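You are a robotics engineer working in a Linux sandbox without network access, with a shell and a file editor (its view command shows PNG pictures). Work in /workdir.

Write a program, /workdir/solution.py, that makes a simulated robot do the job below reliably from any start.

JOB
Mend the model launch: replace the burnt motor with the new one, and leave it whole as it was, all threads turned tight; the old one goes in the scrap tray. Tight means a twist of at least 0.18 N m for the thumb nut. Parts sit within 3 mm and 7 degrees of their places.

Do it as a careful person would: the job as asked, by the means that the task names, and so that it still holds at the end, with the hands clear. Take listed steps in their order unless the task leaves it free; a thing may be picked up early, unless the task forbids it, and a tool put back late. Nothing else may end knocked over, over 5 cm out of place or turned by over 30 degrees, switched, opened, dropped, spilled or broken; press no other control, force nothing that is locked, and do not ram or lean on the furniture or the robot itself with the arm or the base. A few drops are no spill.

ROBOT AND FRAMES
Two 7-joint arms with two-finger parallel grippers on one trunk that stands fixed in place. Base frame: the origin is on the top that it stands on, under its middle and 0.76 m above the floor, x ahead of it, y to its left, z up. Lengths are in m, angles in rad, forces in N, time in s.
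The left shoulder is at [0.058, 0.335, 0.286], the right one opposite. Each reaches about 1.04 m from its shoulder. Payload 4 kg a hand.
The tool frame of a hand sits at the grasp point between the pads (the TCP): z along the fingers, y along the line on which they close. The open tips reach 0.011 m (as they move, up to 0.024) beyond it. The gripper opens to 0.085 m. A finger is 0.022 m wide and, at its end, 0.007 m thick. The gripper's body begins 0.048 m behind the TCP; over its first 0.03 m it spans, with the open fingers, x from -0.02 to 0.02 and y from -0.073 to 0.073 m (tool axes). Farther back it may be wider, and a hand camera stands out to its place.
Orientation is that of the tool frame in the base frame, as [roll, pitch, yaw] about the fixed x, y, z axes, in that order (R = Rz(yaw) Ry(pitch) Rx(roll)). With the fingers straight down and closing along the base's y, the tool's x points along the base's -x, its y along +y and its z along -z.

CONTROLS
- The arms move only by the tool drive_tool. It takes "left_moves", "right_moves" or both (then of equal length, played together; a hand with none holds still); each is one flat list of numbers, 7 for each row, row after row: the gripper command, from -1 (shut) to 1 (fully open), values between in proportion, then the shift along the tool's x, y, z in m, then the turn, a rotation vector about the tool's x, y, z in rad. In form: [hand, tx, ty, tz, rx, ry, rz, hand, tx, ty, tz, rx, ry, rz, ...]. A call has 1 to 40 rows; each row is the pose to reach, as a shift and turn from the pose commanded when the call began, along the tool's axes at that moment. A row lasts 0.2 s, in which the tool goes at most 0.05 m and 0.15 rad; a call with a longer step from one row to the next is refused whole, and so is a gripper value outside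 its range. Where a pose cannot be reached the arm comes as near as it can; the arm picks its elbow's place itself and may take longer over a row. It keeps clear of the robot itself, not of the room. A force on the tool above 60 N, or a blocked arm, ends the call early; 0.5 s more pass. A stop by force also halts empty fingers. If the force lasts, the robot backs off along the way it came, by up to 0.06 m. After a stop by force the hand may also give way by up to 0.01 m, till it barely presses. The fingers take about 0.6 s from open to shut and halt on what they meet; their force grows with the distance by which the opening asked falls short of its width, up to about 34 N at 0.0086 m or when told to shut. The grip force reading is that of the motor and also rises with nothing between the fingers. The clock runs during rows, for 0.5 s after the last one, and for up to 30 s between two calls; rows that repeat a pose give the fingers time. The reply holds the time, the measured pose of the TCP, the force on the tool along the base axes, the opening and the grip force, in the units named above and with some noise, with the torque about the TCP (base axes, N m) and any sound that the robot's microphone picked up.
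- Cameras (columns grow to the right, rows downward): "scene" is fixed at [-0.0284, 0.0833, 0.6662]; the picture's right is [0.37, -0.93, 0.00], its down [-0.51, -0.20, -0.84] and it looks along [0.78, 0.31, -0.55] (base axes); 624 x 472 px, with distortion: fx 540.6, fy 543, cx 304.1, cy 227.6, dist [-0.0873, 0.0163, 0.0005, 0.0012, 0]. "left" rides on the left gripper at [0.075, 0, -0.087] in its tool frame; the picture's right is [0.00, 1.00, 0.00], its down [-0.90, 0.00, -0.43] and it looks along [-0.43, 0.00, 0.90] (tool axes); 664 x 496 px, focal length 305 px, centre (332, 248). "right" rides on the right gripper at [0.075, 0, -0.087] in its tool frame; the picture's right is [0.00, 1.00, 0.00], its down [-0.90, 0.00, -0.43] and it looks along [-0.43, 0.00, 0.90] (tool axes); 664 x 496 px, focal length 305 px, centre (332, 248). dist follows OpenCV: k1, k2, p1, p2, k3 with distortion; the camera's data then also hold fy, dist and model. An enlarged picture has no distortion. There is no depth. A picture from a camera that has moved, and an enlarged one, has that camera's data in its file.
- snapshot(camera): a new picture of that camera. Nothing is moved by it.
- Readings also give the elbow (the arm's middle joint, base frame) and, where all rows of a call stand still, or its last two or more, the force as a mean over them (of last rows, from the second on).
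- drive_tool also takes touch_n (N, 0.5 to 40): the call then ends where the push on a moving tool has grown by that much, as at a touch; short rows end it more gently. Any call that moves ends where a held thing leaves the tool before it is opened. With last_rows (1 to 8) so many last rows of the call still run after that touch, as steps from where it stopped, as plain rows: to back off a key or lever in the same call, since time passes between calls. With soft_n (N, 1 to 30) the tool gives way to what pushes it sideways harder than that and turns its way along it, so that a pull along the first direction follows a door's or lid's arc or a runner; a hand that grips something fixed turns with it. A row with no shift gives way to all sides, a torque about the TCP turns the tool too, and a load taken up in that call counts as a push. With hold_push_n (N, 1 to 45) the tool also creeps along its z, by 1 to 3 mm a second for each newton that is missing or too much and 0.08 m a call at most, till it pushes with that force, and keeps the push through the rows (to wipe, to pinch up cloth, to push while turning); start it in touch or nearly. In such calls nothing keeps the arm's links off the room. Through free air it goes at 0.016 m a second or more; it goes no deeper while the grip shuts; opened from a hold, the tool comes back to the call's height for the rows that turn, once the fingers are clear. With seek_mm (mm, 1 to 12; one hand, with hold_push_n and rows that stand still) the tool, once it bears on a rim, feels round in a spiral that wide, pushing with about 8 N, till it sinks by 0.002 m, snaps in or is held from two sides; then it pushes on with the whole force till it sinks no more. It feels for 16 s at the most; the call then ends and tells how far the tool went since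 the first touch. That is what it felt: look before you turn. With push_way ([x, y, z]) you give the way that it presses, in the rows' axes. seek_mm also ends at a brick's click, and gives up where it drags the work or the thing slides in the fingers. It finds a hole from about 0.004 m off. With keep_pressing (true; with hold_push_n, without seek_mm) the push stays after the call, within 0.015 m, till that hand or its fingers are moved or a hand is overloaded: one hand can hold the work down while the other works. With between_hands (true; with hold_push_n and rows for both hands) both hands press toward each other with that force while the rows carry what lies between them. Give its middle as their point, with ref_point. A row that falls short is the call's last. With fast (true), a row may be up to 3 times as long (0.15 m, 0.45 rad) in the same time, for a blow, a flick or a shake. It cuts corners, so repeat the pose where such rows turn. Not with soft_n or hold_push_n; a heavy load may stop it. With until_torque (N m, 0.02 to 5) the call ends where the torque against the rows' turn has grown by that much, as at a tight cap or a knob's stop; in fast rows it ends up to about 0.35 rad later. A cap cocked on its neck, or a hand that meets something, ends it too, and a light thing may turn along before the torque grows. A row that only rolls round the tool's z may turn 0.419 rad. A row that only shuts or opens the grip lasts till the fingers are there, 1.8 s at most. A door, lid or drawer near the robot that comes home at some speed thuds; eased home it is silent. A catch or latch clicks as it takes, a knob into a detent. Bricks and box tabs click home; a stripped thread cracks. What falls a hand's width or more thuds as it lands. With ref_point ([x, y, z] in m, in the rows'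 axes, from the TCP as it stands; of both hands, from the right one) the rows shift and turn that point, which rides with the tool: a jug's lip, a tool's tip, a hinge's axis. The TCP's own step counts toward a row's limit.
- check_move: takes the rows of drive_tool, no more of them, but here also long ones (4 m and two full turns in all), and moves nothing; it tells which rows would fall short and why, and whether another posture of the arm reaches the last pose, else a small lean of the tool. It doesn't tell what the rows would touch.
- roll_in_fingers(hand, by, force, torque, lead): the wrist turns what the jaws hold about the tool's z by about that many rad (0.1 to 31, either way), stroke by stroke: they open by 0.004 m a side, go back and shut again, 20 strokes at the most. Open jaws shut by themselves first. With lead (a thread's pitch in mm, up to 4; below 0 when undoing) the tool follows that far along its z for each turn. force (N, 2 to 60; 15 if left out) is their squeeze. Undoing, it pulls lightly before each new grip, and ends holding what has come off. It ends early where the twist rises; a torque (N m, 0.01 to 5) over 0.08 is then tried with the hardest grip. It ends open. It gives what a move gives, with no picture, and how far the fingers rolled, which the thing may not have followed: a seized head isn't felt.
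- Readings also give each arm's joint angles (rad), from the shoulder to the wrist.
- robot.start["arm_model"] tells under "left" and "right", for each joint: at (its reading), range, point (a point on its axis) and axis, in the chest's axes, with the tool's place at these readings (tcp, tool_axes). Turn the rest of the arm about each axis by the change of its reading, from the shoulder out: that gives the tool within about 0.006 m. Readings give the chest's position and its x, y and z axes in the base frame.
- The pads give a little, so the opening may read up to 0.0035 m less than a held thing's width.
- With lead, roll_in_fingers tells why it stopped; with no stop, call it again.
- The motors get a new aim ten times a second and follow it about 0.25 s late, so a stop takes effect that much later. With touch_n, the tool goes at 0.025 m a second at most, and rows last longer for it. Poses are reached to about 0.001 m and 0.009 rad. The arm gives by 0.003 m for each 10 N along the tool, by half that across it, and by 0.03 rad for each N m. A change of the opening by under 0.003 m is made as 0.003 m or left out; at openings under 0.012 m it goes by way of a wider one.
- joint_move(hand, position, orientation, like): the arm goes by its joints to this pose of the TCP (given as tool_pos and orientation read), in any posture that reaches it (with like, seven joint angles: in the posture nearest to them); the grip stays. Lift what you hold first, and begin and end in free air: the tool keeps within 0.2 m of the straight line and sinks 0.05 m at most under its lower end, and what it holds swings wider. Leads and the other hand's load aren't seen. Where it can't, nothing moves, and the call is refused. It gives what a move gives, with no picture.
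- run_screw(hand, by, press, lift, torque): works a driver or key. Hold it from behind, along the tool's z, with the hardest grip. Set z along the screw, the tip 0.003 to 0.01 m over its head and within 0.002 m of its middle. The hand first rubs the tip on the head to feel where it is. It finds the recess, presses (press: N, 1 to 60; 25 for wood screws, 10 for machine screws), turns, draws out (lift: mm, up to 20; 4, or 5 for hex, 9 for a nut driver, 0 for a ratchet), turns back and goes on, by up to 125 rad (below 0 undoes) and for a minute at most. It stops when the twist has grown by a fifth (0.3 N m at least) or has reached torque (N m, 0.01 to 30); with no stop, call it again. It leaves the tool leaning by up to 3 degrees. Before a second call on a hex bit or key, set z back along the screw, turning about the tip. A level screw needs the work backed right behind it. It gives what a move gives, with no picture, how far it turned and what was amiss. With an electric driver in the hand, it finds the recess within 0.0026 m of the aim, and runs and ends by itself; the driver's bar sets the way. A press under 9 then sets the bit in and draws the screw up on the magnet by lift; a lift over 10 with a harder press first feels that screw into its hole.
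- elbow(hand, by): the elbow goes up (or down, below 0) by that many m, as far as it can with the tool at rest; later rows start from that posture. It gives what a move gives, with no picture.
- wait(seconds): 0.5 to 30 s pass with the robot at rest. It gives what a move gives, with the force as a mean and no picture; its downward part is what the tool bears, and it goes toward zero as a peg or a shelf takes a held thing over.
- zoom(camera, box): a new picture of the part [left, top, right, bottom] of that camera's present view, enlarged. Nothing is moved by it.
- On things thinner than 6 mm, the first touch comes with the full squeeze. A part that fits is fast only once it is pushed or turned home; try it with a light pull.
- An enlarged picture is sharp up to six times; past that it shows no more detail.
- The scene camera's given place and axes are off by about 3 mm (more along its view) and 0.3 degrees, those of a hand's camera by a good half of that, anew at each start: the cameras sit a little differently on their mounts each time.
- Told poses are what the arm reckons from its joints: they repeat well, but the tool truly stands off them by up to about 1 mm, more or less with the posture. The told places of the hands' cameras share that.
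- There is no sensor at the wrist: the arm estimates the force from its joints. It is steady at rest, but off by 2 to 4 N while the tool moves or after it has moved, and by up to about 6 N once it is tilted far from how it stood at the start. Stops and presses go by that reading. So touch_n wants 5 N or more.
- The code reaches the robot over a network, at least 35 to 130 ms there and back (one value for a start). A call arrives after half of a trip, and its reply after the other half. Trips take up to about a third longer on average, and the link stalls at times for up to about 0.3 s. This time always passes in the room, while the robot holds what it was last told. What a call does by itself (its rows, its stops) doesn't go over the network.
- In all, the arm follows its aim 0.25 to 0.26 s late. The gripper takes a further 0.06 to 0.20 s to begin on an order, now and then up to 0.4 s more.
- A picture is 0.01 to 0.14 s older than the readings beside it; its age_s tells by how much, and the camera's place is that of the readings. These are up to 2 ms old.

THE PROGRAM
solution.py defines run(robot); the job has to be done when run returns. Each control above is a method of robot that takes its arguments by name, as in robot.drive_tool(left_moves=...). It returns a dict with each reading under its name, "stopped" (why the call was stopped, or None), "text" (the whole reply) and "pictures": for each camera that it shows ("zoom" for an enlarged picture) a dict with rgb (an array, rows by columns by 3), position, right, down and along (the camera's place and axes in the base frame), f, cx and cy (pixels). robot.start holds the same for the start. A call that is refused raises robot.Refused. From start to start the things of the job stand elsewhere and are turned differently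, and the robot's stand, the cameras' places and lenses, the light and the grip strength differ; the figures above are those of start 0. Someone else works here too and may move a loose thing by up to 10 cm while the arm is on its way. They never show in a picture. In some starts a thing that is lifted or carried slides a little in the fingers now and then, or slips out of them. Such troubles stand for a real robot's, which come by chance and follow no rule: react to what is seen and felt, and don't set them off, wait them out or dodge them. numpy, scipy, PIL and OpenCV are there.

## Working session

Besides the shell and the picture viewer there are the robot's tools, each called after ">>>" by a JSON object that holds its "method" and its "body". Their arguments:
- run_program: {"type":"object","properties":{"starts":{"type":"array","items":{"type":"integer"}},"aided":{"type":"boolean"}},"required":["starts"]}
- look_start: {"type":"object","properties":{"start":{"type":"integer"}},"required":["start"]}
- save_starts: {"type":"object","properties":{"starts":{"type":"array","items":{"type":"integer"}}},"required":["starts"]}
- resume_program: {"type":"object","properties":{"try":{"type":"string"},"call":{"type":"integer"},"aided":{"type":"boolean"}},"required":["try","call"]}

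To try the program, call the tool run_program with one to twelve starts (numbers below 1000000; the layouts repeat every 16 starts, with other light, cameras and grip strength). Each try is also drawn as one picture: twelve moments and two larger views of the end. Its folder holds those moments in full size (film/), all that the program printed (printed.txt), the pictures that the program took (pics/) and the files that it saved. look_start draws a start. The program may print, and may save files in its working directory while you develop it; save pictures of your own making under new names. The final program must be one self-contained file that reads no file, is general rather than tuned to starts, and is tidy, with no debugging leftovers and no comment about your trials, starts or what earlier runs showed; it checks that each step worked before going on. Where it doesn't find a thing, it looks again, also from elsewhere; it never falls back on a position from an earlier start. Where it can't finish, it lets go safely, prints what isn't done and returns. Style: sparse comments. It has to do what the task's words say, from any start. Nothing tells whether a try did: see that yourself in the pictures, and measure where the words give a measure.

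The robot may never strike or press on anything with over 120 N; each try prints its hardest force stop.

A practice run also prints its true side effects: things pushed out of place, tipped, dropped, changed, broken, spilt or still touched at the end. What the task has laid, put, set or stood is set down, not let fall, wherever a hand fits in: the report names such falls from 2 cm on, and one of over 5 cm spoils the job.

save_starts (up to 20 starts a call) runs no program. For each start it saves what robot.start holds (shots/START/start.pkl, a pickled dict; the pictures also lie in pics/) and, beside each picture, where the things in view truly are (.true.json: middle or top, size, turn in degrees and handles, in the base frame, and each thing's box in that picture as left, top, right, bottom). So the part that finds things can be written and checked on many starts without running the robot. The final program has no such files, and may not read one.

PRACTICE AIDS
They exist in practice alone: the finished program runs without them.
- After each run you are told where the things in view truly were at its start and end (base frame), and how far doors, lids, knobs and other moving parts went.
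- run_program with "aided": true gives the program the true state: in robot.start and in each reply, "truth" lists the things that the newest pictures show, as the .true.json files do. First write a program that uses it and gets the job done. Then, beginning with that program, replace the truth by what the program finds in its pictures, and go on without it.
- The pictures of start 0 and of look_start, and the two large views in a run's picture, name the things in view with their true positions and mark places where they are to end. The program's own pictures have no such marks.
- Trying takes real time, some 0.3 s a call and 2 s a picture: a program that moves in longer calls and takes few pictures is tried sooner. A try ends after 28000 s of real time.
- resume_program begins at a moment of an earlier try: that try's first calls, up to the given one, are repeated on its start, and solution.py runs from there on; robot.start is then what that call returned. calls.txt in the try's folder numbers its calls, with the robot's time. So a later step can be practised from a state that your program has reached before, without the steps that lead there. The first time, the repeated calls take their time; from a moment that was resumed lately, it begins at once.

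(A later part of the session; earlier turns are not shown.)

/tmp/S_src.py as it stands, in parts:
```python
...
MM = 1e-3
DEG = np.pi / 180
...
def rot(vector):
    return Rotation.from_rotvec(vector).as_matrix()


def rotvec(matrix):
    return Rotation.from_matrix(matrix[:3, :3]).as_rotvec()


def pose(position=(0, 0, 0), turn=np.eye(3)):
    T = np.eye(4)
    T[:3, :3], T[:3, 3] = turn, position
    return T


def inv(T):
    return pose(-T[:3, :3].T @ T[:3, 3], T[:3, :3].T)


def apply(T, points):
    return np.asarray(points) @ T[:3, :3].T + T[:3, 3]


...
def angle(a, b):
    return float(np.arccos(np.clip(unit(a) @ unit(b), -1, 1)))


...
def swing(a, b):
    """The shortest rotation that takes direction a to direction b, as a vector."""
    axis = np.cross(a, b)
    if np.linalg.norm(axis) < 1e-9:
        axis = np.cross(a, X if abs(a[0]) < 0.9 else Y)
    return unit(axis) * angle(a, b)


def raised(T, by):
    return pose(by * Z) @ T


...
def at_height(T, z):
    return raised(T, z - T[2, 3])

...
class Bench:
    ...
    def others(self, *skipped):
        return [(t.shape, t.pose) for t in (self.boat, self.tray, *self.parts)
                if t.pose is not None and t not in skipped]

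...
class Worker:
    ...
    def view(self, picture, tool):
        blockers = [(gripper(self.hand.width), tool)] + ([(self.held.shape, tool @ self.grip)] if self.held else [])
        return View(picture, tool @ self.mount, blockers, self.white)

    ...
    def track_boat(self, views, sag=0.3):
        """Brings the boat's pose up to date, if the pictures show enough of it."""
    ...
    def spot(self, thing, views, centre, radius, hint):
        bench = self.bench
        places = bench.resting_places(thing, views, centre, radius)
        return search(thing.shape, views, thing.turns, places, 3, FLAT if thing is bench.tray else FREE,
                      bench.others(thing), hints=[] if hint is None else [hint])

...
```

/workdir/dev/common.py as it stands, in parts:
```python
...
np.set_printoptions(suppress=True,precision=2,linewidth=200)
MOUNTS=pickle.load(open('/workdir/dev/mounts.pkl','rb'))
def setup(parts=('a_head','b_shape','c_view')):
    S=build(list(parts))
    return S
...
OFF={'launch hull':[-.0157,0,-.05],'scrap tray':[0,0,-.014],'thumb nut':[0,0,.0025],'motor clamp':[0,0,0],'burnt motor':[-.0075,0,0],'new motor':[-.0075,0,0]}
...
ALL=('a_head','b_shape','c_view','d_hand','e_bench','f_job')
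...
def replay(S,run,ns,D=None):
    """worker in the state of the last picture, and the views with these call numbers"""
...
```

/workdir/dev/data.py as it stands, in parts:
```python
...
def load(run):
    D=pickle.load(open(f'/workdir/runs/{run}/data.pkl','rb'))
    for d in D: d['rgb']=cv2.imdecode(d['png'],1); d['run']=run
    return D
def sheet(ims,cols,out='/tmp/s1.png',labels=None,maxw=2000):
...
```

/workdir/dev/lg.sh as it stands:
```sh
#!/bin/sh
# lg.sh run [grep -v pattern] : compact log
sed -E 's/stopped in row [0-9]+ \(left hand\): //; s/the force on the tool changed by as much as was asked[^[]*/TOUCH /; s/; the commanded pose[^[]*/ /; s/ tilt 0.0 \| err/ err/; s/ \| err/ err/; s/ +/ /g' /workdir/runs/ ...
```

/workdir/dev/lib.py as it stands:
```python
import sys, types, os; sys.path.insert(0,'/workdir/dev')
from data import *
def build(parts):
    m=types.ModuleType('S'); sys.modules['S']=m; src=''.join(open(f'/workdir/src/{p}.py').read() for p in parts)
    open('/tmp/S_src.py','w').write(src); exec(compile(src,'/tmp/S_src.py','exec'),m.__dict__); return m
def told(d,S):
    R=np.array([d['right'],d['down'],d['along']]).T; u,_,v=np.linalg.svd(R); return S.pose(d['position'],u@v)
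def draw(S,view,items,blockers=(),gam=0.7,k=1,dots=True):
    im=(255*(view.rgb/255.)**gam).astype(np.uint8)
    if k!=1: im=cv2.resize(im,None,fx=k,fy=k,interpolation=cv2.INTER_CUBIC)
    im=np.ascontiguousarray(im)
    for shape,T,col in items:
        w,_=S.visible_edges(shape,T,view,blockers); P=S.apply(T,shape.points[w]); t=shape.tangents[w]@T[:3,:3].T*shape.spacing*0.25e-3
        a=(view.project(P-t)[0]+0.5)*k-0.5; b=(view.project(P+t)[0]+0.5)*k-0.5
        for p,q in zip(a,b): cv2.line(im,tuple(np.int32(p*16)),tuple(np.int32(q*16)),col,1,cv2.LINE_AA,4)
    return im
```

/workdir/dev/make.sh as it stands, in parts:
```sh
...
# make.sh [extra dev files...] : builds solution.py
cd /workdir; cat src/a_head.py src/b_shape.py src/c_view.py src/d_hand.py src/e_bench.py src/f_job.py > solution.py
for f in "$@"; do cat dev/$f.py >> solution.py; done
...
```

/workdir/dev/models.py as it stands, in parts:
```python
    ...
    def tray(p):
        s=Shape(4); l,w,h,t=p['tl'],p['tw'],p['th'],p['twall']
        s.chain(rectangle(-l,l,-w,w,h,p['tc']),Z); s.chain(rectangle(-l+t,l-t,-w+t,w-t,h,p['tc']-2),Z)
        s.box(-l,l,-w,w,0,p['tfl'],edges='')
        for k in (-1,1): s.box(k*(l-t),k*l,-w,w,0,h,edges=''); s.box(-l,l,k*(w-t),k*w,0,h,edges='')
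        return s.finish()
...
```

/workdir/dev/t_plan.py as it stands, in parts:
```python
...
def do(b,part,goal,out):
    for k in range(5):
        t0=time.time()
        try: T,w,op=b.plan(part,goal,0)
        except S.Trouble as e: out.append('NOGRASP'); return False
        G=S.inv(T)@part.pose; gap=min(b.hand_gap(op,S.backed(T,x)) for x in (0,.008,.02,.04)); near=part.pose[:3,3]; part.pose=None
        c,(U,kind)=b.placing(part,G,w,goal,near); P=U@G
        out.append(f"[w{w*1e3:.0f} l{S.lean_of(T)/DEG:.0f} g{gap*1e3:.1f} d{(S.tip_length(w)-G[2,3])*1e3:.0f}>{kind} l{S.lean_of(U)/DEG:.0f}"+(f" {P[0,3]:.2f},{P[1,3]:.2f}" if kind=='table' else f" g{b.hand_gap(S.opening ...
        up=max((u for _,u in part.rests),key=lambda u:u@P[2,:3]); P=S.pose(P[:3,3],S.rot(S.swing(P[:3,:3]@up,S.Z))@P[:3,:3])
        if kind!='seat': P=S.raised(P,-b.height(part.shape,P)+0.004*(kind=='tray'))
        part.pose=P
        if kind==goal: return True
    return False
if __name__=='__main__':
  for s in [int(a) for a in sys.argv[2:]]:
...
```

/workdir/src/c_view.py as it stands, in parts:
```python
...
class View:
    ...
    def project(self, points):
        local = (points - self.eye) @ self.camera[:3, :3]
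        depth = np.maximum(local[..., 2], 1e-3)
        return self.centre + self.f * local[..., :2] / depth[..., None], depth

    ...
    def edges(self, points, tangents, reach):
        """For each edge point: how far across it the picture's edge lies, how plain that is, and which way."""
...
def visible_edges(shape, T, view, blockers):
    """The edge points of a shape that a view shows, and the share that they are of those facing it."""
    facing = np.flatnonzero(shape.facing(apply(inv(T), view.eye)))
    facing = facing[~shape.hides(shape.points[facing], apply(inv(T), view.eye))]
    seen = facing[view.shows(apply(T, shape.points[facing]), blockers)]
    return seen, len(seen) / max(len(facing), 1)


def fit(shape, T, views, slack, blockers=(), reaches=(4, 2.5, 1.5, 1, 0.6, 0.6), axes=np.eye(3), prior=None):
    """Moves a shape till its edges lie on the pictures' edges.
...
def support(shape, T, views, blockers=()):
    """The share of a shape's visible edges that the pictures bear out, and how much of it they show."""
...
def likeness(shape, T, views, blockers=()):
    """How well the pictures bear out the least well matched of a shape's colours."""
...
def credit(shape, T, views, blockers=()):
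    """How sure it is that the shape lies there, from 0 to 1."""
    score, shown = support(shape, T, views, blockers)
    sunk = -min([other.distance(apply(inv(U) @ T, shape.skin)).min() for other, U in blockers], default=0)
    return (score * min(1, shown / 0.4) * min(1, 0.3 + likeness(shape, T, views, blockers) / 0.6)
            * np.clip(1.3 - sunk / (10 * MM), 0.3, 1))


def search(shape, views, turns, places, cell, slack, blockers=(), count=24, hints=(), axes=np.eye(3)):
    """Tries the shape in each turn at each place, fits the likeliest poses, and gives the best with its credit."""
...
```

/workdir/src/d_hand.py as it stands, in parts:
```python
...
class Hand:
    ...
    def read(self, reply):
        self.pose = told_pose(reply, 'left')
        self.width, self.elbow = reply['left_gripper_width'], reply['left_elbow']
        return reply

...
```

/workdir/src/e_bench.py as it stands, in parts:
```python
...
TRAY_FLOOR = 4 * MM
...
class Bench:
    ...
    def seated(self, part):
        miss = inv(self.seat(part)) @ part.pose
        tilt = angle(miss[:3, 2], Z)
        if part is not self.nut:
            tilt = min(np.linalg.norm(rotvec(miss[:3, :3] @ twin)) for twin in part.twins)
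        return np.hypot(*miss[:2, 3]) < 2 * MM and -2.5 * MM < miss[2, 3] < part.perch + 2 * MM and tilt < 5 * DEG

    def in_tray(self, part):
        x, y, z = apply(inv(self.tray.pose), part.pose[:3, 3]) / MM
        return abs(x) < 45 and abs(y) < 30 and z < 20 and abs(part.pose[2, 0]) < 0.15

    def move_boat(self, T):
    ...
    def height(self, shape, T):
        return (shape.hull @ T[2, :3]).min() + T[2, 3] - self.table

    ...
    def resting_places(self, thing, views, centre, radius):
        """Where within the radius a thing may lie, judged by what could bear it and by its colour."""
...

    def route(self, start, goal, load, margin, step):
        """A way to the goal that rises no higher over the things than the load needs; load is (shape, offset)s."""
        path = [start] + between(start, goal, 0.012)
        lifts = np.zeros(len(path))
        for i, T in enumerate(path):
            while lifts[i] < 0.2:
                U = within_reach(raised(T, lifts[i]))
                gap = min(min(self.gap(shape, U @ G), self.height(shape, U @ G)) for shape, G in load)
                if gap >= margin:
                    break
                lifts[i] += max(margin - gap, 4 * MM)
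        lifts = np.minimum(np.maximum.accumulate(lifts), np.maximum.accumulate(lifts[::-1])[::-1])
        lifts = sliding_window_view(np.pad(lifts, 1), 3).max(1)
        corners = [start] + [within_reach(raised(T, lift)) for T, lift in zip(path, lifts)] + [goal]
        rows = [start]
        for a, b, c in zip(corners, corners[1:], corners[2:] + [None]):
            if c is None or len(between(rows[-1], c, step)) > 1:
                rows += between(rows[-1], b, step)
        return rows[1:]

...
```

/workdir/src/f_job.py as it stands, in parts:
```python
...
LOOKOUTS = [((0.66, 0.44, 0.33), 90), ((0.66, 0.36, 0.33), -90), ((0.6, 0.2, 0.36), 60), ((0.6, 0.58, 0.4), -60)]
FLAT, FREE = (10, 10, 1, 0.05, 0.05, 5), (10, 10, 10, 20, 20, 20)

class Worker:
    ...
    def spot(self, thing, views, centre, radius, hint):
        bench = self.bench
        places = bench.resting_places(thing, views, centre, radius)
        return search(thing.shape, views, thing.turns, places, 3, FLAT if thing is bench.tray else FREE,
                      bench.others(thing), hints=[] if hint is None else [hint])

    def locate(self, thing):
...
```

View /workdir/runs/016_start114/film.png

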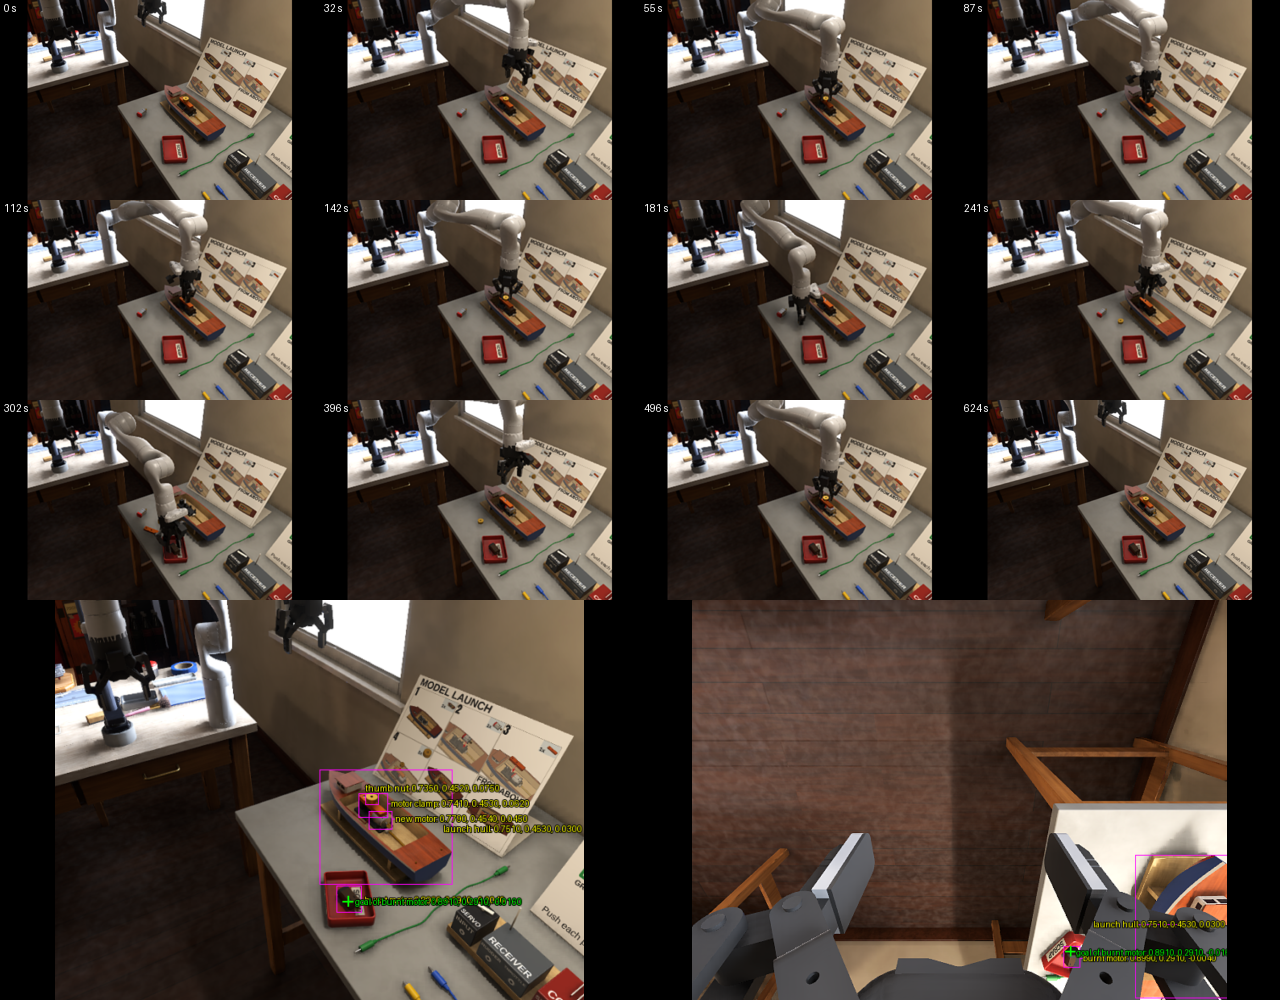

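```bash
cd /workdir; dev/lg.sh 016_start114 230 | grep -v "track_boat\|feel_grip" | sed -n '3,200p' | grep -v "locate\| put " | tail -42; ls runs/016_start114; cat runs/016_start114/printed.txt | head
```

```text
 198.5 #91 pick motor clamp (740.0 458.8 82.8) lean 23 wrist [ 90. -17.] width 20 open 29 gap 1.6
motor clamp: the fingers missed it
 222.7 #99 recover Trouble('the fingers missed it')
 233.5 #106 spot -> 0.87 at (740.3 452.2 59.9) yaw 1.5 tilt 0.3 err (0.3 0.2 -2.1) tyaw 1.0 ttilt 0 
 233.5 #106 pick motor clamp (740.3 452.2 76.9) lean 0 wrist [78. -8.] width 20 open 29 gap 1.9
 245.9 #111 close_on -> width 20.0 grip (-0.1 0.0 17.7) credit 0.93 
 256.5 #115 STOP drive_tool TOUCH [0.7552, 0.2683, 0.004] [-0.9, 0.3, 2.5] [0.202, 1.272, 0.45, 0.653, -0.461, 1.281, -0.48] 
 256.5 #115 lower -> True aim (754.5 268.0 2.9) lean 0 wrist [72. 37.] off (0.7 0.3 1.1) 
 266.3 #122 spot -> 0.96 at (755.0 267.3 -17.3) yaw 32.2 tilt 1.4 err (0.0 0.3 -2.3) tyaw 32.0 ttilt 0 
 266.3 #122 bring burnt motor -> tray ========
 274.4 #126 spot -> 0.67 at (771.0 453.5 45.0) yaw 2.4 tilt 0.3 err (-0.6 -0.2 -1.0) tyaw 2.0 ttilt 0 
 274.4 #126 pick burnt motor (766.1 453.3 63.0) lean 17 wrist [ 44. -10.] width 30 open 39 gap 1.5
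 287.4 #131 close_on -> width 30.0 grip (-0.9 0.0 19.2) credit 0.73 
 300.9 #137 lower -> True aim (884.8 290.7 14.3) lean 20 wrist [58. 7.] off (0.7 -0.1 0.6) 
 309.6 #144 spot -> 0.73 at (891.7 290.5 -6.3) yaw 2.5 tilt 1.4 err (0.2 -0.1 -2.2) tyaw 2.0 ttilt 0 
 309.6 #144 bring new motor -> seat ========
 318.2 #148 spot -> 0.72 at (631.1 276.7 -9.3) yaw 113.6 tilt 0.6 err (0.1 0.5 -1.3) tyaw 114.0 ttilt 0 
 318.2 #148 pick new motor (631.6 275.3 7.3) lean 5 wrist [ 52. 125.] width 30 open 39 gap 4.4
 334.8 #157 close_on -> width 30.0 grip (-0.3 0.0 16.0) credit 0.75 
 350.5 #168 STOP drive_tool TOUCH [0.7703, 0.4537, 0.061] [0.1, 0.4, 2.4] [-0.122, 1.206, 0.236, 0.581, -0.243, 1.304, 0.234] 
 350.5 #168 lower -> True aim (769.9 453.4 59.8) lean 4 wrist [74. -9.] off (0.4 0.3 1.2) 
 359.4 #175 spot -> 0.78 at (770.6 453.8 44.5) yaw 1.6 tilt 0.2 err (0.1 0.1 -1.5) tyaw 2.0 ttilt 0 
 359.4 #175 bring motor clamp -> seat ========
 367.3 #179 spot -> 0.94 at (755.3 267.8 -16.2) yaw 32.1 tilt 0.2 err (0.3 0.8 -1.2) tyaw 32.0 ttilt 0 
 367.3 #179 pick motor clamp (755.3 267.8 3.6) lean 0 wrist [72. 37.] width 20 open 29 gap 3.7
 376.7 #185 close_on -> width 20.0 grip (-0.3 0.0 20.7) credit 0.98 
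 391.1 #195 STOP drive_tool TOUCH [0.7404, 0.4534, 0.0812] [0.0, 0.8, 2.6] [-0.133, 1.154, 0.188, 0.628, -0.182, 1.374, 0.213] 
 391.1 #195 lower -> True aim (740.2 452.9 80.9) lean 0 wrist [79. -8.] off (0.2 0.5 0.3) 
 399.8 #202 spot -> 0.94 at (740.4 453.3 61.6) yaw 2.1 tilt 179.7 err (0.4 0.3 -0.4) tyaw 2.0 ttilt 0 
 399.8 #202 bring thumb nut -> seat ========
 407.3 #206 spot -> 0.78 at (723.9 327.5 -11.1) yaw 29.1 tilt 0.5 err (-0.1 0.4 -1.6) tyaw 44.0 ttilt 0 
 407.3 #206 pick thumb nut (723.8 327.6 5.8) lean 1 wrist [63. 44.] width 26 open 35 gap 4.2
 419.4 #214 close_on -> width 26.8 grip (0.3 0.0 16.4) credit 0.81 
 432.2 #224 STOP drive_tool TOUCH [0.7342, 0.4521, 0.098] [-0.7, 0.6, 1.9] [-0.129, 1.114, 0.161, 0.663, -0.133, 1.374, -0.075] 
 432.2 #224 lower -> True aim (735.0 452.8 99.6) lean 1 wrist [80. 8.] off (-0.8 -0.7 -1.6) 
 441.2 #231 spot -> 0.89 at (735.3 452.6 82.3) yaw 107.9 tilt 0.3 err (0.3 0.6 -1.2) tyaw 17.0 ttilt 0 
 441.2 #231 tighten 
 609.6 #277 STOP roll_in_fingers the twist at the wrist rose to the torque asked for [0.7349, 0.4529, 0.092] [0.1, 0.6, -0.3] [-0.143, 1.127, 0.152, 0.651, -0.145, 1.377, 0.293] fingers rolled: 10.35 | strokes: 6 | stopped: the tw
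 612.4 #279 tighten -> True 
 618.2 #284 spot -> 0.88 at (735.7 452.7 76.9) yaw 3.4 tilt 0.2 err (0.7 0.7 -0.6) tyaw -26.0 ttilt 0 
The launch is mended.
 624.3 #285 END
calls.txt
data.pkl
film
film.png
log.txt
pics
printed.txt
readings.txt
solution.py
motor clamp: the fingers missed it / The launch is mended.
```

```bash
cd /workdir && dev/lg.sh 016_start114 200 | sed -n '/bring motor clamp -> table/,/#111/p' | grep -v locate; awk '$1>=91 && $1<=100' runs/016_start114/readings.txt | cut -c1-150; echo; dev/lg.sh 016_start115 200 | grep -B7 -A9 "not where it was$" | grep -v locate; echo;  dev/lg.sh 016_start116 200 | grep -B5 -A9 "not where it was$" | grep -v locate; grep -h -A1 ELBOW runs/016_*/log.txt | cut -c1-230
```

```text
 191.5 #87 bring motor clamp -> table ========
 198.5 #91 track_boat -> True n2 0.74 at (735.4 453.8 -20.9) yaw 1.6 err (0.1 1.2 -0.9) tyaw 2.0 ttilt 0 
 198.5 #91 spot -> 0.60 at (740.5 452.1 63.2) yaw 3.8 tilt 156.5 err (0.5 -0.9 1.2) tyaw 2.0 ttilt 0 
 198.5 #91 pick motor clamp (740.0 458.8 82.8) lean 23 wrist [ 90. -17.] width 20 open 29 gap 1.6
 213.9 #93 track_boat -> True n1 0.84 at (734.9 453.5 -20.7) yaw 1.8 err (-0.4 1.0 -0.7) tyaw 2.0 ttilt 0 
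motor clamp: the fingers missed it
 222.7 #99 recover Trouble('the fingers missed it')
 233.5 #106 track_boat -> True n2 0.75 at (735.0 452.9 -21.2) yaw 1.9 err (-0.4 0.4 -1.2) tyaw 2.0 ttilt 0 
 233.5 #106 spot -> 0.87 at (740.3 452.2 59.9) yaw 1.5 tilt 0.3 err (0.3 0.2 -2.1) tyaw 1.0 ttilt 0 
 233.5 #106 pick motor clamp (740.3 452.2 76.9) lean 0 wrist [78. -8.] width 20 open 29 gap 1.9
 241.1 #108 track_boat -> True n1 0.85 at (735.4 452.8 -20.5) yaw 1.8 err (0.1 0.3 -0.5) tyaw 2.0 ttilt 0 
 245.9 #111 close_on -> width 20.0 grip (-0.1 0.0 17.7) credit 0.93 
92 213.9 drive_tool [0.7384, 0.4749, 0.1203] [2.732, 0.002, 0.08] F[-1.3, 0.5, 0.7] T[0.04, -0.24, 0.26] w0.0288 g0.0 q[-0.358, 1.307, 0.243, 0.236, -
94 215.9 drive_tool [0.7386, 0.4697, 0.1067] [2.732, 0.002, 0.08] F[0.2, 1.4, 1.6] T[-0.08, -0.11, 0.14] w0.0288 g0.1 q[-0.344, 1.292, 0.241, 0.316, -
95 216.7 drive_tool [0.7396, 0.4688, 0.1058] [2.739, -0.004, 0.08] F[-1.8, 1.1, 0.1] T[-0.15, -0.36, 0.2] w0.0288 g0.1 q[-0.337, 1.281, 0.243, 0.339, 
96 217.6 drive_tool [0.7381, 0.4692, 0.1058] [2.73, 0.002, 0.08] F[-1.4, -0.2, 0.3] T[0.01, -0.27, 0.23] w0.0288 g0.0 q[-0.342, 1.29, 0.239, 0.323, -0
97 218.4 drive_tool [0.7391, 0.4686, 0.1062] [2.731, 0.002, 0.081] F[-0.5, 0.1, 0.0] T[-0.09, -0.12, 0.13] w0.0288 g0.0 q[-0.342, 1.293, 0.241, 0.312,
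98 221.7 drive_tool [0.7396, 0.4596, 0.0823] [2.735, -0.002, 0.073] F[0.9, 0.0, 1.5] T[-0.05, -0.05, 0.1] w0.0288 g0.0 q[-0.319, 1.283, 0.237, 0.412, 
99 222.7 drive_tool [0.7399, 0.4637, 0.0866] [2.751, -0.005, 0.072] F[-0.5, 4.1, 4.0] T[0.29, -0.15, -0.19] w0.0156 g42.0 q[-0.318, 1.276, 0.244, 0.41
100 224.7 drive_tool [0.7399, 0.4636, 0.0866] [2.751, -0.009, 0.075] F[-1.6, -0.6, -1.5] T[-0.05, -0.44, 0.11] w0.0212 g0.1 q[-0.316, 1.269, 0.243, 0.

 290.8 #163 track_boat -> True n2 0.86 at (685.9 459.3 -19.9) yaw -7.3 err (0.5 -0.7 0.1) tyaw -7.0 ttilt 0 
 290.8 #163 spot -> 0.84 at (721.5 454.5 45.6) yaw -7.2 tilt 0.2 err (-0.1 -0.5 -0.4) tyaw -7.0 ttilt 0 
 290.8 #163 bring motor clamp -> seat ========
 300.4 #167 spot -> 0.88 at (600.4 259.3 -15.9) yaw 7.4 tilt 0.2 err (0.4 -0.7 -0.9) tyaw 7.0 ttilt 0 
 300.4 #167 pick motor clamp (600.4 259.3 5.6) lean 0 wrist [43. 15.] width 20 open 29 gap 3.7
motor clamp: it is not where it was
 304.2 #169 recover Trouble('it is not where it was')
 312.0 #176 spot -> 0.34 at (621.6 249.3 -15.5) yaw -174.3 tilt 0.8 err (-40.4 -4.7 -0.5) tyaw 6.0 ttilt 0 
 325.1 #182 spot -> 0.93 at (663.3 253.4 -15.8) yaw 5.7 tilt 0.9 err (1.3 -0.6 -0.8) tyaw 6.0 ttilt 0 
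 325.1 #182 pick motor clamp (664.8 253.8 6.4) lean 5 wrist [62. 11.] width 20 open 29 gap 3.7
 336.7 #187 close_on -> width 19.9 grip (0.6 0.0 22.4) credit 0.99 
 338.0 #188 put seat
 338.0 #189 feel_grip -> True 0.97 grip (0.5 -0.0 22.1) at (663.6 253.9 -0.2) yaw 5.7 tilt 0.4 err (-0.4 -1.1 -0.2) tyaw 6.0 ttilt 0 
 342.9 #191 feel_grip -> True 0.98 grip (0.8 -0.1 21.5) at (690.9 459.4 90.7) yaw -7.3 tilt 0.6 err (-0.1 -0.6 0.7) tyaw -7.0 ttilt 0 

 276.5 #136 spot -> 0.62 at (760.3 314.8 -6.0) yaw -1.6 tilt 0.7 err (-0.2 -0.4 -1.9) tyaw -2.0 ttilt 0 [11s]
 276.5 #136 bring new motor -> seat ========
 293.7 #140 spot -> 0.70 at (617.7 350.0 -9.4) yaw 111.0 tilt 1.5 err (0.0 -0.0 -1.2) tyaw 112.0 ttilt 0 
 293.7 #140 pick new motor (618.4 348.7 7.2) lean 5 wrist [ 50. 116.] width 30 open 39 gap 4.4
new motor: it is not where it was
 301.3 #142 recover Trouble('it is not where it was')
 309.8 #149 spot -> 0.06 at (597.3 371.4 6.1) yaw 25.4 tilt 169.3 err (54.1 -13.4 14.4) tyaw 117.0 ttilt 0 [10s]
 326.6 #155 spot -> 0.48 at (553.3 382.1 -10.8) yaw 116.6 tilt 177.2 err (-0.1 0.8 -2.7) tyaw 117.0 ttilt 0 [17s]
 351.3 #161 spot -> 0.77 at (553.6 381.1 -10.0) yaw 117.1 tilt 0.6 err (0.2 -0.2 -1.9) tyaw 117.0 ttilt 0 
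 351.3 #161 pick new motor (554.9 378.5 6.5) lean 10 wrist [ 44. 127.] width 30 open 39 gap 4.4
 367.0 #170 close_on -> width 30.1 grip (0.1 0.0 16.7) credit 0.63 
 368.4 #171 put seat
 368.4 #172 feel_grip -> True 0.71 grip (1.3 0.0 15.6) at (554.4 379.6 6.8) yaw 117.4 tilt 1.2 err (-0.0 0.3 0.6) tyaw 117.0 ttilt 0 
 180.5 #88     ELBOW {'hand': 'left', 'by': 0.05976225320246886} [0.394, 0.2149, 0.5149] [0.356, 0.981, 1.021, 1.232, -0.815, 1.337, -1.791]
 182.6 #88     STOP elbow None [0.6473, 0.3883, 0.1296] [-0.7, 0.3, -0.3] [0.087, 0.827, 0.377, 1.218, -0.298, 1.145, -2.105] 
--
 216.2 #108    ELBOW {'hand': 'left', 'by': 0.026536853687523343} [0.4098, 0.227, 0.4951] [0.305, 1.04, 0.764, 0.906, -0.649, 1.391, -1.204]
 217.8 #108    STOP elbow None [0.7087, 0.3087, 0.126] [-1.5, -0.4, 1.1] [0.185, 0.986, 0.414, 0.894, -0.351, 1.318, -1.339] 
--
 169.3 #88     ELBOW {'hand': 'left', 'by': 0.05494220181467113} [0.347, 0.183, 0.5561] [0.499, 0.862, 1.0, 1.491, -0.754, 1.204, -1.723]
 171.4 #88     STOP elbow None [0.5888, 0.348, 0.1297] [-0.3, 1.3, -0.6] [0.178, 0.7, 0.365, 1.477, -0.272, 1.016, -2.084] 
--
 184.5 #88     ELBOW {'hand': 'left', 'by': 0.037912193083749046} [0.367, 0.1971, 0.541] [0.431, 0.908, 0.841, 1.26, -0.667, 1.25, -1.869]
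 186.3 #88     STOP elbow None [0.6421, 0.3113, 0.1304] [-0.4, 0.4, 0.6] [0.22, 0.81, 0.375, 1.25, -0.298, 1.133, -2.105] 
--
 200.4 #95     ELBOW {'hand': 'left', 'by': 0.05969825505596493} [0.319, 0.164, 0.5731] [0.599, 0.808, 1.066, 1.667, -0.766, 1.145, -1.642]
 202.6 #95     STOP elbow None [0.5435, 0.3386, 0.1292] [-0.2, -0.3, -1.8] [0.269, 0.623, 0.452, 1.653, -0.319, 0.941, -2.018] 
```

```bash
cd /workdir/dev && export OMP_NUM_THREADS=1 OPENBLAS_NUM_THREADS=1 && cat > /tmp/a.py <<'EOF'
import sys; sys.path.insert(0,'/workdir/dev')
from common import *
S=setup(ALL); run='016_start114'; D=load(run)
w,N,vs,ds=replay(S,run,[89,91],D); print([d['n'] for d in ds]); th=N['motor clamp']; b=w.bench; w.track_boat(vs); o=b.others(th)
T0=th.pose
for nm,T in [('hint',T0),('tight',S.fit(th.shape,T0,vs,S.FREE,o,(2,1.5,1,1,.6,.6))),('wide',S.fit(th.shape,T0,vs,S.FREE,o,(6,4.5,3,1.8))),('spot',w.spot(th,vs,T0[:3,3],.02,T0)[1])]:
    print(nm,S.credit(th.shape,T,vs,o),S.support(th.shape,T,vs,o),S.likeness(th.shape,T,vs,o),T[:3,3]*1e3,np.degrees(S.angle(T[:3,2],S.Z)))
sheet([draw(S,v,[(th.shape,T0,(0,255,0)),(th.shape,T,(0,0,255))]) for v in vs],2)
EOF
python3 /tmp/a.py
```

```text
[89, 91]
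hint 0.8083973182514862 (np.float64(0.8083973182514862), 0.9743589743589743) 0.92480576 [740.37 453.95  61.11] 0.004345464888811859
tight 0.53322501535331 (np.float64(0.7659764704763188), 0.8653846153846154) 0.9172717 [740.06 452.88  58.47] 5.252071442430007
wide 0.7670475120022089 (np.float64(0.7670475120022089), 0.9666666666666667) 0.94011974 [740.49 452.27  61.87] 17.818539585276667
spot 0.7182914833725391 (np.float64(0.7182914833725391), 0.9807692307692307) 0.9518072 [740.47 453.8   62.34] 4.265552757197403
```

```bash
cd /workdir && awk '$1>=232 && $1<=279' runs/016_start114/readings.txt | sed -E 's/ drive_tool//; s/ q\[.*\] e\[.*\]//' | cut -c1-130 | awk 'NR<14 || NR>38'; grep -h "STOP roll" runs/016_*/log.txt | sed 's/.*fingers rolled/rolled/' | cut -c1-260
```

```text
232 446.2 [0.7358, 0.4529, 0.1266] [-3.14, 0.002, 0.051] F[-1.4, 1.5, 1.6] T[-0.19, -0.21, 0.06] w0.036 g0.1 
234 447.3 [0.7347, 0.4525, 0.1196] [-3.14, 0.002, 0.054] F[0.3, 0.0, 1.8] T[0.08, -0.06, 0.11] w0.036 g0.1 
235 448.1 [0.7365, 0.4526, 0.1205] [3.14, -0.007, 0.046] F[-0.5, -0.7, -0.4] T[0.1, -0.15, -0.04] w0.036 g0.1 
236 449.0 [0.7346, 0.4524, 0.1177] [-3.14, 0.002, 0.054] F[1.2, 0.6, 1.4] T[-0.09, 0.06, 0.06] w0.036 g0.0 
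237 449.8 [0.7358, 0.4528, 0.1204] [-3.14, 0.002, 0.054] F[-0.7, 0.5, -1.5] T[-0.03, -0.13, 0.05] w0.036 g0.1 
238 451.9 [0.7361, 0.4529, 0.0996] [-3.14, 0.002, 0.054] F[-0.3, 1.5, 1.0] T[-0.21, -0.04, 0.12] w0.036 g0.0 
239 454.5 [0.7357, 0.4525, 0.1001] [3.141, 0.003, 2.147] F[-0.4, 1.0, -0.3] T[-0.14, -0.1, 0.02] w0.036 g0.1 
240 455.6 [0.7354, 0.4523, 0.1001] [-3.137, 0.004, 2.145] F[-2.3, -0.2, -0.9] T[-0.06, 0.0, 0.06] w0.026 g19.4 
241 460.9 [0.7351, 0.4528, 0.0992] [3.138, -0.007, -2.048] F[-0.4, 1.0, -1.9] T[-0.08, -0.24, -0.09] w0.0248 g17.0 
242 462.6 [0.7359, 0.4527, 0.1003] [3.142, -0.004, -2.047] F[0.0, 0.0, 1.4] T[-0.02, -0.16, -0.06] w0.0364 g0.0 
243 467.1 [0.7351, 0.4521, 0.0993] [-3.14, 0.002, 2.143] F[-0.6, 1.4, -0.1] T[-0.11, -0.19, -0.01] w0.0364 g0.1 
244 468.0 [0.7353, 0.4525, 0.0994] [-3.14, 0.002, 2.141] F[1.5, -0.4, -0.3] T[0.11, 0.14, -0.02] w0.0364 g0.0 
245 469.0 [0.7352, 0.4525, 0.0994] [-3.138, 0.002, 2.141] F[1.7, 0.1, -0.5] T[0.0, 0.19, -0.02] w0.0268 g20.0 
271 543.8 [0.7353, 0.4529, 0.0951] [-3.142, -0.003, -2.046] F[1.1, -0.9, 0.6] T[0.15, -0.09, 0.01] w0.0248 g19.2 
272 544.8 [0.7355, 0.453, 0.0963] [-3.142, -0.003, -2.047] F[0.6, -1.1, -0.1] T[0.16, -0.09, -0.06] w0.0364 g0.0 
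273 549.3 [0.7353, 0.4526, 0.096] [-3.139, 0.0, 2.148] F[-0.4, 0.9, 0.3] T[-0.13, -0.14, 0.0] w0.0364 g0.1 
274 550.1 [0.7355, 0.4524, 0.0949] [-3.14, 0.0, 2.143] F[-0.2, 1.2, 1.9] T[-0.2, -0.13, 0.05] w0.0364 g0.0 
275 551.0 [0.7355, 0.4525, 0.095] [-3.14, 0.0, 2.143] F[-0.1, 1.2, 1.9] T[-0.18, -0.13, 0.06] w0.0364 g0.0 
276 554.6 [0.736, 0.4528, 0.095] [-3.14, 0.003, 0.167] F[0.2, 0.8, -0.5] T[0.02, 0.02, 0.02] w0.0364 g0.1 
277 609.6 roll_in_fingers [0.7349, 0.4529, 0.092] [3.135, 0.005, -0.056] F[0.1, 0.6, -0.3] T[-0.06, 0.01, 0.03] w0.038 g0.1 
278 611.0 [0.7349, 0.4529, 0.0919] [3.135, 0.005, -0.058] F[0.2, 0.6, -0.4] T[-0.06, 0.01, 0.03] w0.0408 g0.0 
279 612.4 [0.7352, 0.4527, 0.1221] [3.134, 0.005, -0.056] F[0.8, 0.0, -2.7] T[0.06, 0.02, -0.03] w0.0408 g0.0 
rolled: 6.161 | strokes: 5 | stopped: the twist at the wrist rose to the torque asked for
rolled: 6.842 | strokes: 5 | stopped: the twist at the wrist rose to the torque asked for
rolled: 10.35 | strokes: 6 | stopped: the twist at the wrist rose to the torque asked for
rolled: 12.008 | strokes: 5
rolled: 12.008 | strokes: 5
rolled: 11.641 | strokes: 6 | stopped: the twist at the wrist rose to the torque asked for
rolled: 9.25 | strokes: 6 | stopped: the twist at the wrist rose to the torque asked for
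rolled: 9.931 | strokes: 6 | stopped: the twist at the wrist rose to the torque asked for
```

```bash
cd /workdir && awk '$1>=58 && $1<=78' runs/016_start114/readings.txt | sed -E 's/ drive_tool//; s/ q\[.*\] e\[.*\]//' | cut -c1-130; for r in runs/016_*; do grep -h "spot ->" $r/log.txt | awk '{printf "%s ", $5}'; echo; done
```

```text
58 136.7 [0.7354, 0.4534, 0.0989] [-3.135, -0.004, -1.813] F[0.1, 0.8, 1.3] T[0.0, -0.06, 0.06] w0.0364 g0.1 
59 137.7 [0.735, 0.4535, 0.0986] [-3.138, -0.004, -1.815] F[-2.7, -0.7, 1.5] T[0.23, -0.01, 0.08] w0.0268 g19.9 
60 142.2 [0.7331, 0.4545, 0.0994] [3.14, 0.004, 2.39] F[-1.4, 3.1, 0.2] T[-0.05, 0.08, 0.02] w0.0248 g19.7 
61 143.0 [0.7332, 0.4545, 0.0994] [3.14, 0.004, 2.39] F[-1.5, 2.9, 0.5] T[-0.03, 0.07, 0.04] w0.0248 g20.0 
62 144.1 [0.7332, 0.4545, 0.0994] [3.14, 0.004, 2.39] F[-1.3, 2.2, -3.1] T[-0.01, 0.02, 0.04] w0.0248 g20.0 
63 144.9 [0.7332, 0.4546, 0.0994] [3.14, 0.004, 2.39] F[-2.7, 1.8, 0.9] T[-0.01, 0.09, 0.05] w0.0248 g19.9 
64 146.0 [0.7353, 0.4531, 0.0994] [3.142, 0.003, 2.38] F[-1.1, 0.6, 0.0] T[-0.02, -0.26, 0.02] w0.0364 g0.0 
65 150.4 [0.7349, 0.4533, 0.0997] [-3.135, -0.003, -1.813] F[-0.3, -0.3, -0.4] T[0.04, -0.17, 0.02] w0.0364 g0.1 
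66 151.5 [0.7348, 0.4532, 0.0992] [-3.138, -0.005, -1.811] F[-3.3, 0.0, 0.4] T[0.06, -0.24, 0.03] w0.0268 g20.0 
67 156.0 [0.7338, 0.4539, 0.0999] [3.142, 0.003, 2.386] F[-4.8, 2.3, 0.9] T[0.09, -0.03, -0.01] w0.0248 g19.5 
68 156.8 [0.7338, 0.4539, 0.0999] [3.142, 0.003, 2.386] F[-4.8, 2.3, 1.2] T[0.1, -0.01, -0.01] w0.0248 g19.8 
69 157.8 [0.7338, 0.4539, 0.0999] [3.142, 0.003, 2.386] F[-3.1, 2.7, -2.7] T[0.13, -0.05, 0.0] w0.0248 g19.7 
70 158.7 [0.7338, 0.4539, 0.0999] [3.14, 0.003, 2.386] F[-4.9, 2.3, 1.3] T[0.11, -0.01, 0.0] w0.0248 g19.8 
71 160.3 [0.7339, 0.4538, 0.0999] [3.14, 0.003, 2.387] F[-0.1, 1.6, 0.9] T[-0.06, -0.05, 0.03] w0.0364 g0.0 
72 164.9 [0.735, 0.453, 0.1002] [-3.135, -0.003, -1.817] F[0.6, 0.5, 2.0] T[0.06, 0.0, -0.02] w0.0364 g0.0 
73 166.0 [0.7347, 0.4531, 0.0999] [-3.138, -0.003, -1.815] F[-0.4, 1.6, 0.1] T[-0.13, -0.11, 0.0] w0.0268 g20.0 
74 170.5 [0.7348, 0.4532, 0.1003] [3.142, 0.005, 2.381] F[-1.5, 0.8, 0.4] T[0.03, -0.02, 0.04] w0.0248 g20.0 
75 171.5 [0.735, 0.4531, 0.1032] [3.14, 0.009, 2.377] F[-1.4, 0.3, -1.5] T[-0.01, -0.35, -0.06] w0.0248 g19.6 
76 172.6 [0.7351, 0.4529, 0.103] [3.14, 0.009, 2.377] F[-1.2, 0.6, -0.6] T[-0.08, -0.28, -0.08] w0.0248 g40.5 
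77 173.8 [0.735, 0.4526, 0.1105] [3.14, 0.009, 2.377] F[0.2, -0.2, -1.1] T[0.13, -0.05, -0.1] w0.0248 g40.1 
0.89 0.94 0.90 0.99 0.63 0.71 0.77 0.78 0.83 0.95 0.89 0.94 0.89 0.85 
0.89 0.92 0.93 0.88 0.65 0.75 0.78 0.87 0.91 0.91 0.95 0.91 0.86 
0.86 0.91 0.60 0.87 0.96 0.67 0.73 0.72 0.78 0.94 0.94 0.78 0.89 0.88 
0.90 0.94 0.95 0.88 0.65 0.76 0.80 0.84 0.88 0.34 0.93 0.94 0.94 0.94 0.88 
0.82 0.86 0.81 0.96 0.55 0.62 0.70 0.06 0.48 0.77 0.74 0.91 0.79 0.88 0.81 0.80 
0.84 0.92 0.93 0.96 0.61 0.70 0.79 0.79 0.94 0.92 0.93 0.86 0.87 
```

```bash
cd /workdir && python3 - <<'EOF'
def sub(f,a,b,n=1):
    s=open(f).read(); assert s.count(a)>=1,(f,a); open(f,'w').write(s.replace(a,b) if n==0 else s.replace(a,b,n))
c,d,e,j='src/c_view.py','src/d_hand.py','src/e_bench.py','src/f_job.py'
sub(e,'''    def route(self''','''    def steady_poses(self, part, T):
        """The poses near T in which a part would stay: in its seat, or flat on the table or in the tray."""
        up = min((T[:3, :3] @ up for _, up in part.rests), key=lambda up: angle(up, Z))
        flat = pose(T[:3, 3], rot(swing(up, Z)) @ T[:3, :3])
        seat = min((self.seat(part) @ pose(turn=twin) for twin in part.twins),
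                   key=lambda U: np.linalg.norm(rotvec(U.T @ T)))
        if part.perch:
            seat = at_height(pose(seat[:3, 3], flat[:3, :3]), np.clip(T[2, 3], seat[2, 3], seat[2, 3] + part.perch))
        flat = raised(flat, -self.height(part.shape, flat))
        if self.tray.pose is not None and self.over_tray(flat):
            flat = raised(flat, TRAY_FLOOR)
        return [U for U in (seat, flat)
                if np.linalg.norm((U - T)[:3, 3]) < 8 * MM and np.linalg.norm(rotvec(U.T @ T)) < 30 * DEG]

    def route(self''')
sub(e,'''    def in_tray(self, part):
        x, y, z = apply(inv(self.tray.pose), part.pose[:3, 3]) / MM
        return abs(x) < 45 and abs(y) < 30 and z < 20 and abs(part.pose[2, 0]) < 0.15
''','''    def over_tray(self, T):
        x, y, _ = apply(inv(self.tray.pose), T[:3, 3]) / MM
        return abs(x) < 50 and abs(y) < 35

    def in_tray(self, part):
        return self.over_tray(part.pose) and part.pose[2, 3] - self.table < 22 * MM and abs(part.pose[2, 0]) < 0.15
''')
sub(j,'''        bench = self.bench
        places = bench.resting_places(thing, views, centre, radius)
        return search(thing.shape, views, thing.turns, places, 3, FLAT if thing is bench.tray else FREE,
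                      bench.others(thing), hints=[] if hint is None else [hint])
''','''        """The likeliest pose of a thing within the radius, with its credit; a steady pose is preferred."""
        bench, others = self.bench, self.bench.others(thing)
        hints = [] if hint is None else [hint]
        places = bench.resting_places(thing, views, centre, radius)
        found = [search(thing.shape, views, thing.turns, places, 3, FREE if thing.rests else FLAT, others, hints=hints)]
        for guess in (hints + [found[0][1]] if thing.rests else []):
            for T in bench.steady_poses(thing, guess):
                T = fit(thing.shape, T, views, STEADY, others, (2.5, 2, 1.2, 0.8, 0.6, 0.6))
                found.append((1.12 * credit(thing.shape, T, views, others), T))
        return max(found, key=lambda pair: pair[0])
''')
sub(j,"FLAT, FREE = (10, 10, 1, 0.05, 0.05, 5), (10, 10, 10, 20, 20, 20)","FLAT, STEADY, FREE = (10, 10, 1, 0.05, 0.05, 5), (3, 3, 0.4, 0.2, 0.2, 5), (10, 10, 10, 20, 20, 20)")
EOF
cat > dev/t_replay.py <<'EOF'
# repeats every first spot() of locate on the recorded views of runs
from common import *
import re
S=setup(ALL)
for run in sys.argv[1:]:
    D=load(run); name=None; out=[]
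    L=open(f'/workdir/runs/{run}/log.txt').read().split('\n')
    for l in L:
        m=re.search(r'#(\d+) +locate (.*)',l)
        if m: name=m[2].strip(); lo=int(m[1]); first=True
        m=re.search(r'#(\d+) +spot -> (\S+)',l)
        if m:
            hi=int(m[1]); ns=[d['n'] for d in D if lo<d['n']<=hi]; lo=hi
            w,N,vs,ds=replay(S,run,ns,D); t=ds[-1]['truth'][name]; th=N[name]; w.track_boat(vs); t0=time.time()
            c,T=w.spot(th,vs,th.pose[:3,3],0.02,th.pose) if th.pose is not None else w.spot(th,vs,np.array(t['centre'])+[.02,.01,0],.13,None)
            tl=np.degrees(S.angle(T[:3,2],S.Z)); th.pose=T
            print(run[-3:],hi,name,m[2],f'-> {c:.2f}',(((T@S.inv(S.pose(OFF[name])))[:3,3]-t['centre'])*1e3).round(1),f'tilt {tl:.0f}/{t["tilt"]}','seated'*int(w.bench.seated(th)),f'{time.time()-t0:.0f}s',flush=True)
EOF
cd dev; export OMP_NUM_THREADS=1 OPENBLAS_NUM_THREADS=1; python3 t_replay.py 016_start114 > /tmp/o1 & python3 t_replay.py 016_start116 > /tmp/o2; wait; cat /tmp/o1 /tmp/o2
```

```text
114 15 thumb nut 0.86 -> 0.96 [-0.1 -0.2 -2.1] tilt 0/0 seated 2s
114 87 thumb nut 0.91 -> 1.02 [ 0.3  0.7 -1. ] tilt 0/0  1s
114 91 motor clamp 0.60 -> 0.76 [ 0.6  0.6 -0.2] tilt 0/0 seated 5s
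114 106 motor clamp 0.87 -> 0.98 [ 0.3  0.3 -1.9] tilt 180/0 seated 3s
114 122 motor clamp 0.96 -> 1.04 [ 0.   0.7 -1.7] tilt 0/0  2s
114 126 burnt motor 0.67 -> 0.74 [-0.5 -0.2 -1.1] tilt 0/0 seated 3s
114 144 burnt motor 0.73 -> 0.81 [ 0.1 -0.1 -1.2] tilt 0/0  3s
114 148 new motor 0.72 -> 0.81 [ 0.1  0.5 -1.2] tilt 0/0  3s
114 175 new motor 0.78 -> 0.87 [ 0.1  0.1 -1.5] tilt 0/0 seated 3s
114 179 motor clamp 0.94 -> 1.06 [ 0.3  0.8 -1.2] tilt 0/0  2s
114 202 motor clamp 0.94 -> 1.05 [ 0.4  0.2 -0.4] tilt 0/0 seated 2s
114 206 thumb nut 0.78 -> 0.82 [-0.2  0.2 -1.2] tilt 0/0  1s
114 231 thumb nut 0.89 -> 0.99 [ 0.3  0.6 -1.2] tilt 0/0 seated 1s
114 284 thumb nut 0.88 -> 0.99 [ 0.7  0.7 -0.6] tilt 0/0 seated 1s
116 15 thumb nut 0.82 -> 0.92 [-0.1  0.  -0.9] tilt 0/0 seated 2s
116 88 thumb nut 0.86 -> 0.95 [-0.3 -0.2 -1. ] tilt 0/0  1s
116 92 motor clamp 0.81 -> 0.89 [-0.5  0.5  0.5] tilt 0/0 seated 3s
116 110 motor clamp 0.96 -> 1.08 [ 0.3 -0.7 -1.3] tilt 0/0  2s
116 114 burnt motor 0.55 -> 0.62 [-0.5 -0.3 -2.3] tilt 0/0 seated 11s
116 136 burnt motor 0.62 -> 0.70 [-0.1 -0.3 -1.4] tilt 0/0  12s
116 140 new motor 0.70 -> 0.79 [ 0.1 -0.2 -1.3] tilt 0/0  3s
116 149 new motor 0.06 -> 0.06 [ 54.  -13.4  14.4] tilt 169/0  11s
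116 155 new motor 0.48 -> 0.68 [-0.6  0.1 -1.9] tilt 0/0  17s
116 161 new motor 0.77 -> 0.84 [ 0.3 -0.2 -1.7] tilt 0/0  4s
116 188 new motor 0.74 -> 0.82 [-0.1 -0.3 -1.4] tilt 0/0 seated 3s
116 192 motor clamp 0.91 -> 1.04 [ 0.1 -1.  -2. ] tilt 0/0  1s
116 218 motor clamp 0.79 -> 0.91 [ 0.1 -0.6 -1.6] tilt 0/0 seated 2s
116 222 thumb nut 0.88 -> 0.99 [-0.4 -0.6 -1.4] tilt 0/0  1s
116 244 thumb nut 0.81 -> 0.92 [-0.1 -0.1 -2.3] tilt 0/0 seated 1s
116 297 thumb nut 0.80 -> 0.90 [-0.  -0.2 -1.7] tilt 0/0 seated 2s
```

```bash
cd /workdir/dev && export OMP_NUM_THREADS=1 OPENBLAS_NUM_THREADS=1 && cat > dots.py <<'EOF'
from common import *
def dots(S,view,shape,T,blockers,gam=0.5):
    im=np.ascontiguousarray((255*(view.rgb/255.)**gam).astype(np.uint8))
    w,_=S.visible_edges(shape,T,view,blockers)
    if len(w)<4: return im
    P=S.apply(T,shape.points[w]); off,plain,_,span=view.edges(P,shape.tangents[w]@T[:3,:3].T,0.7e-3)
    sc=plain*np.clip(1.6-1.2*np.abs(off)/span,0,1)
    for p,s in zip(view.project(P)[0],sc): cv2.circle(im,tuple(np.int32(p*16)),28,(int(255*(1-s)),int(255*s),0),-1,cv2.LINE_AA,4)
    return im
if __name__=='__main__':
    S=setup(ALL); name=sys.argv[1]; ims=[]
    for a in sys.argv[2:]:
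        run,ns=a.split(':'); D=load(run); lo,hi=map(int,ns.split('-')); ns=[d['n'] for d in D if lo<=d['n']<=hi]
        w,N,vs,ds=replay(S,run,ns,D); th=N[name]; w.track_boat(vs); t=ds[-1]['truth'][name]
        c,T=w.spot(th,vs,np.array(t['centre']),.02,th.pose); o=w.bench.others(th)
        print(a,c,S.support(th.shape,T,vs,o),S.likeness(th.shape,T,vs,o))
        for v in vs:
            p=v.project(T[:3,3])[0].astype(int); x0=int(np.clip(p[0]-200,0,v.size[0]-400)); y0=int(np.clip(p[1]-170,0,v.size[1]-340))
            ims.append(dots(S,v,th.shape,T,o)[y0:y0+340,x0:x0+400])
    sheet(ims,4)
EOF
python3 dots.py 'burnt motor' 016_start116:111-114 016_start116:133-136 016_start117:108-113 016_start112:110-116
```

```text
016_start116:111-114 0.6162616515433804 (np.float64(0.5502336174494468), 0.9548022598870056) 0.9664593
016_start116:133-136 0.7011373671338627 (np.float64(0.6260155063695202), 1.0) 0.7979475
016_start117:108-113 0.0 (0.0, 0) 0.5
016_start112:110-116 0.7493083610908086 (np.float64(0.6690253224025076), 1.0) 0.96055037
```

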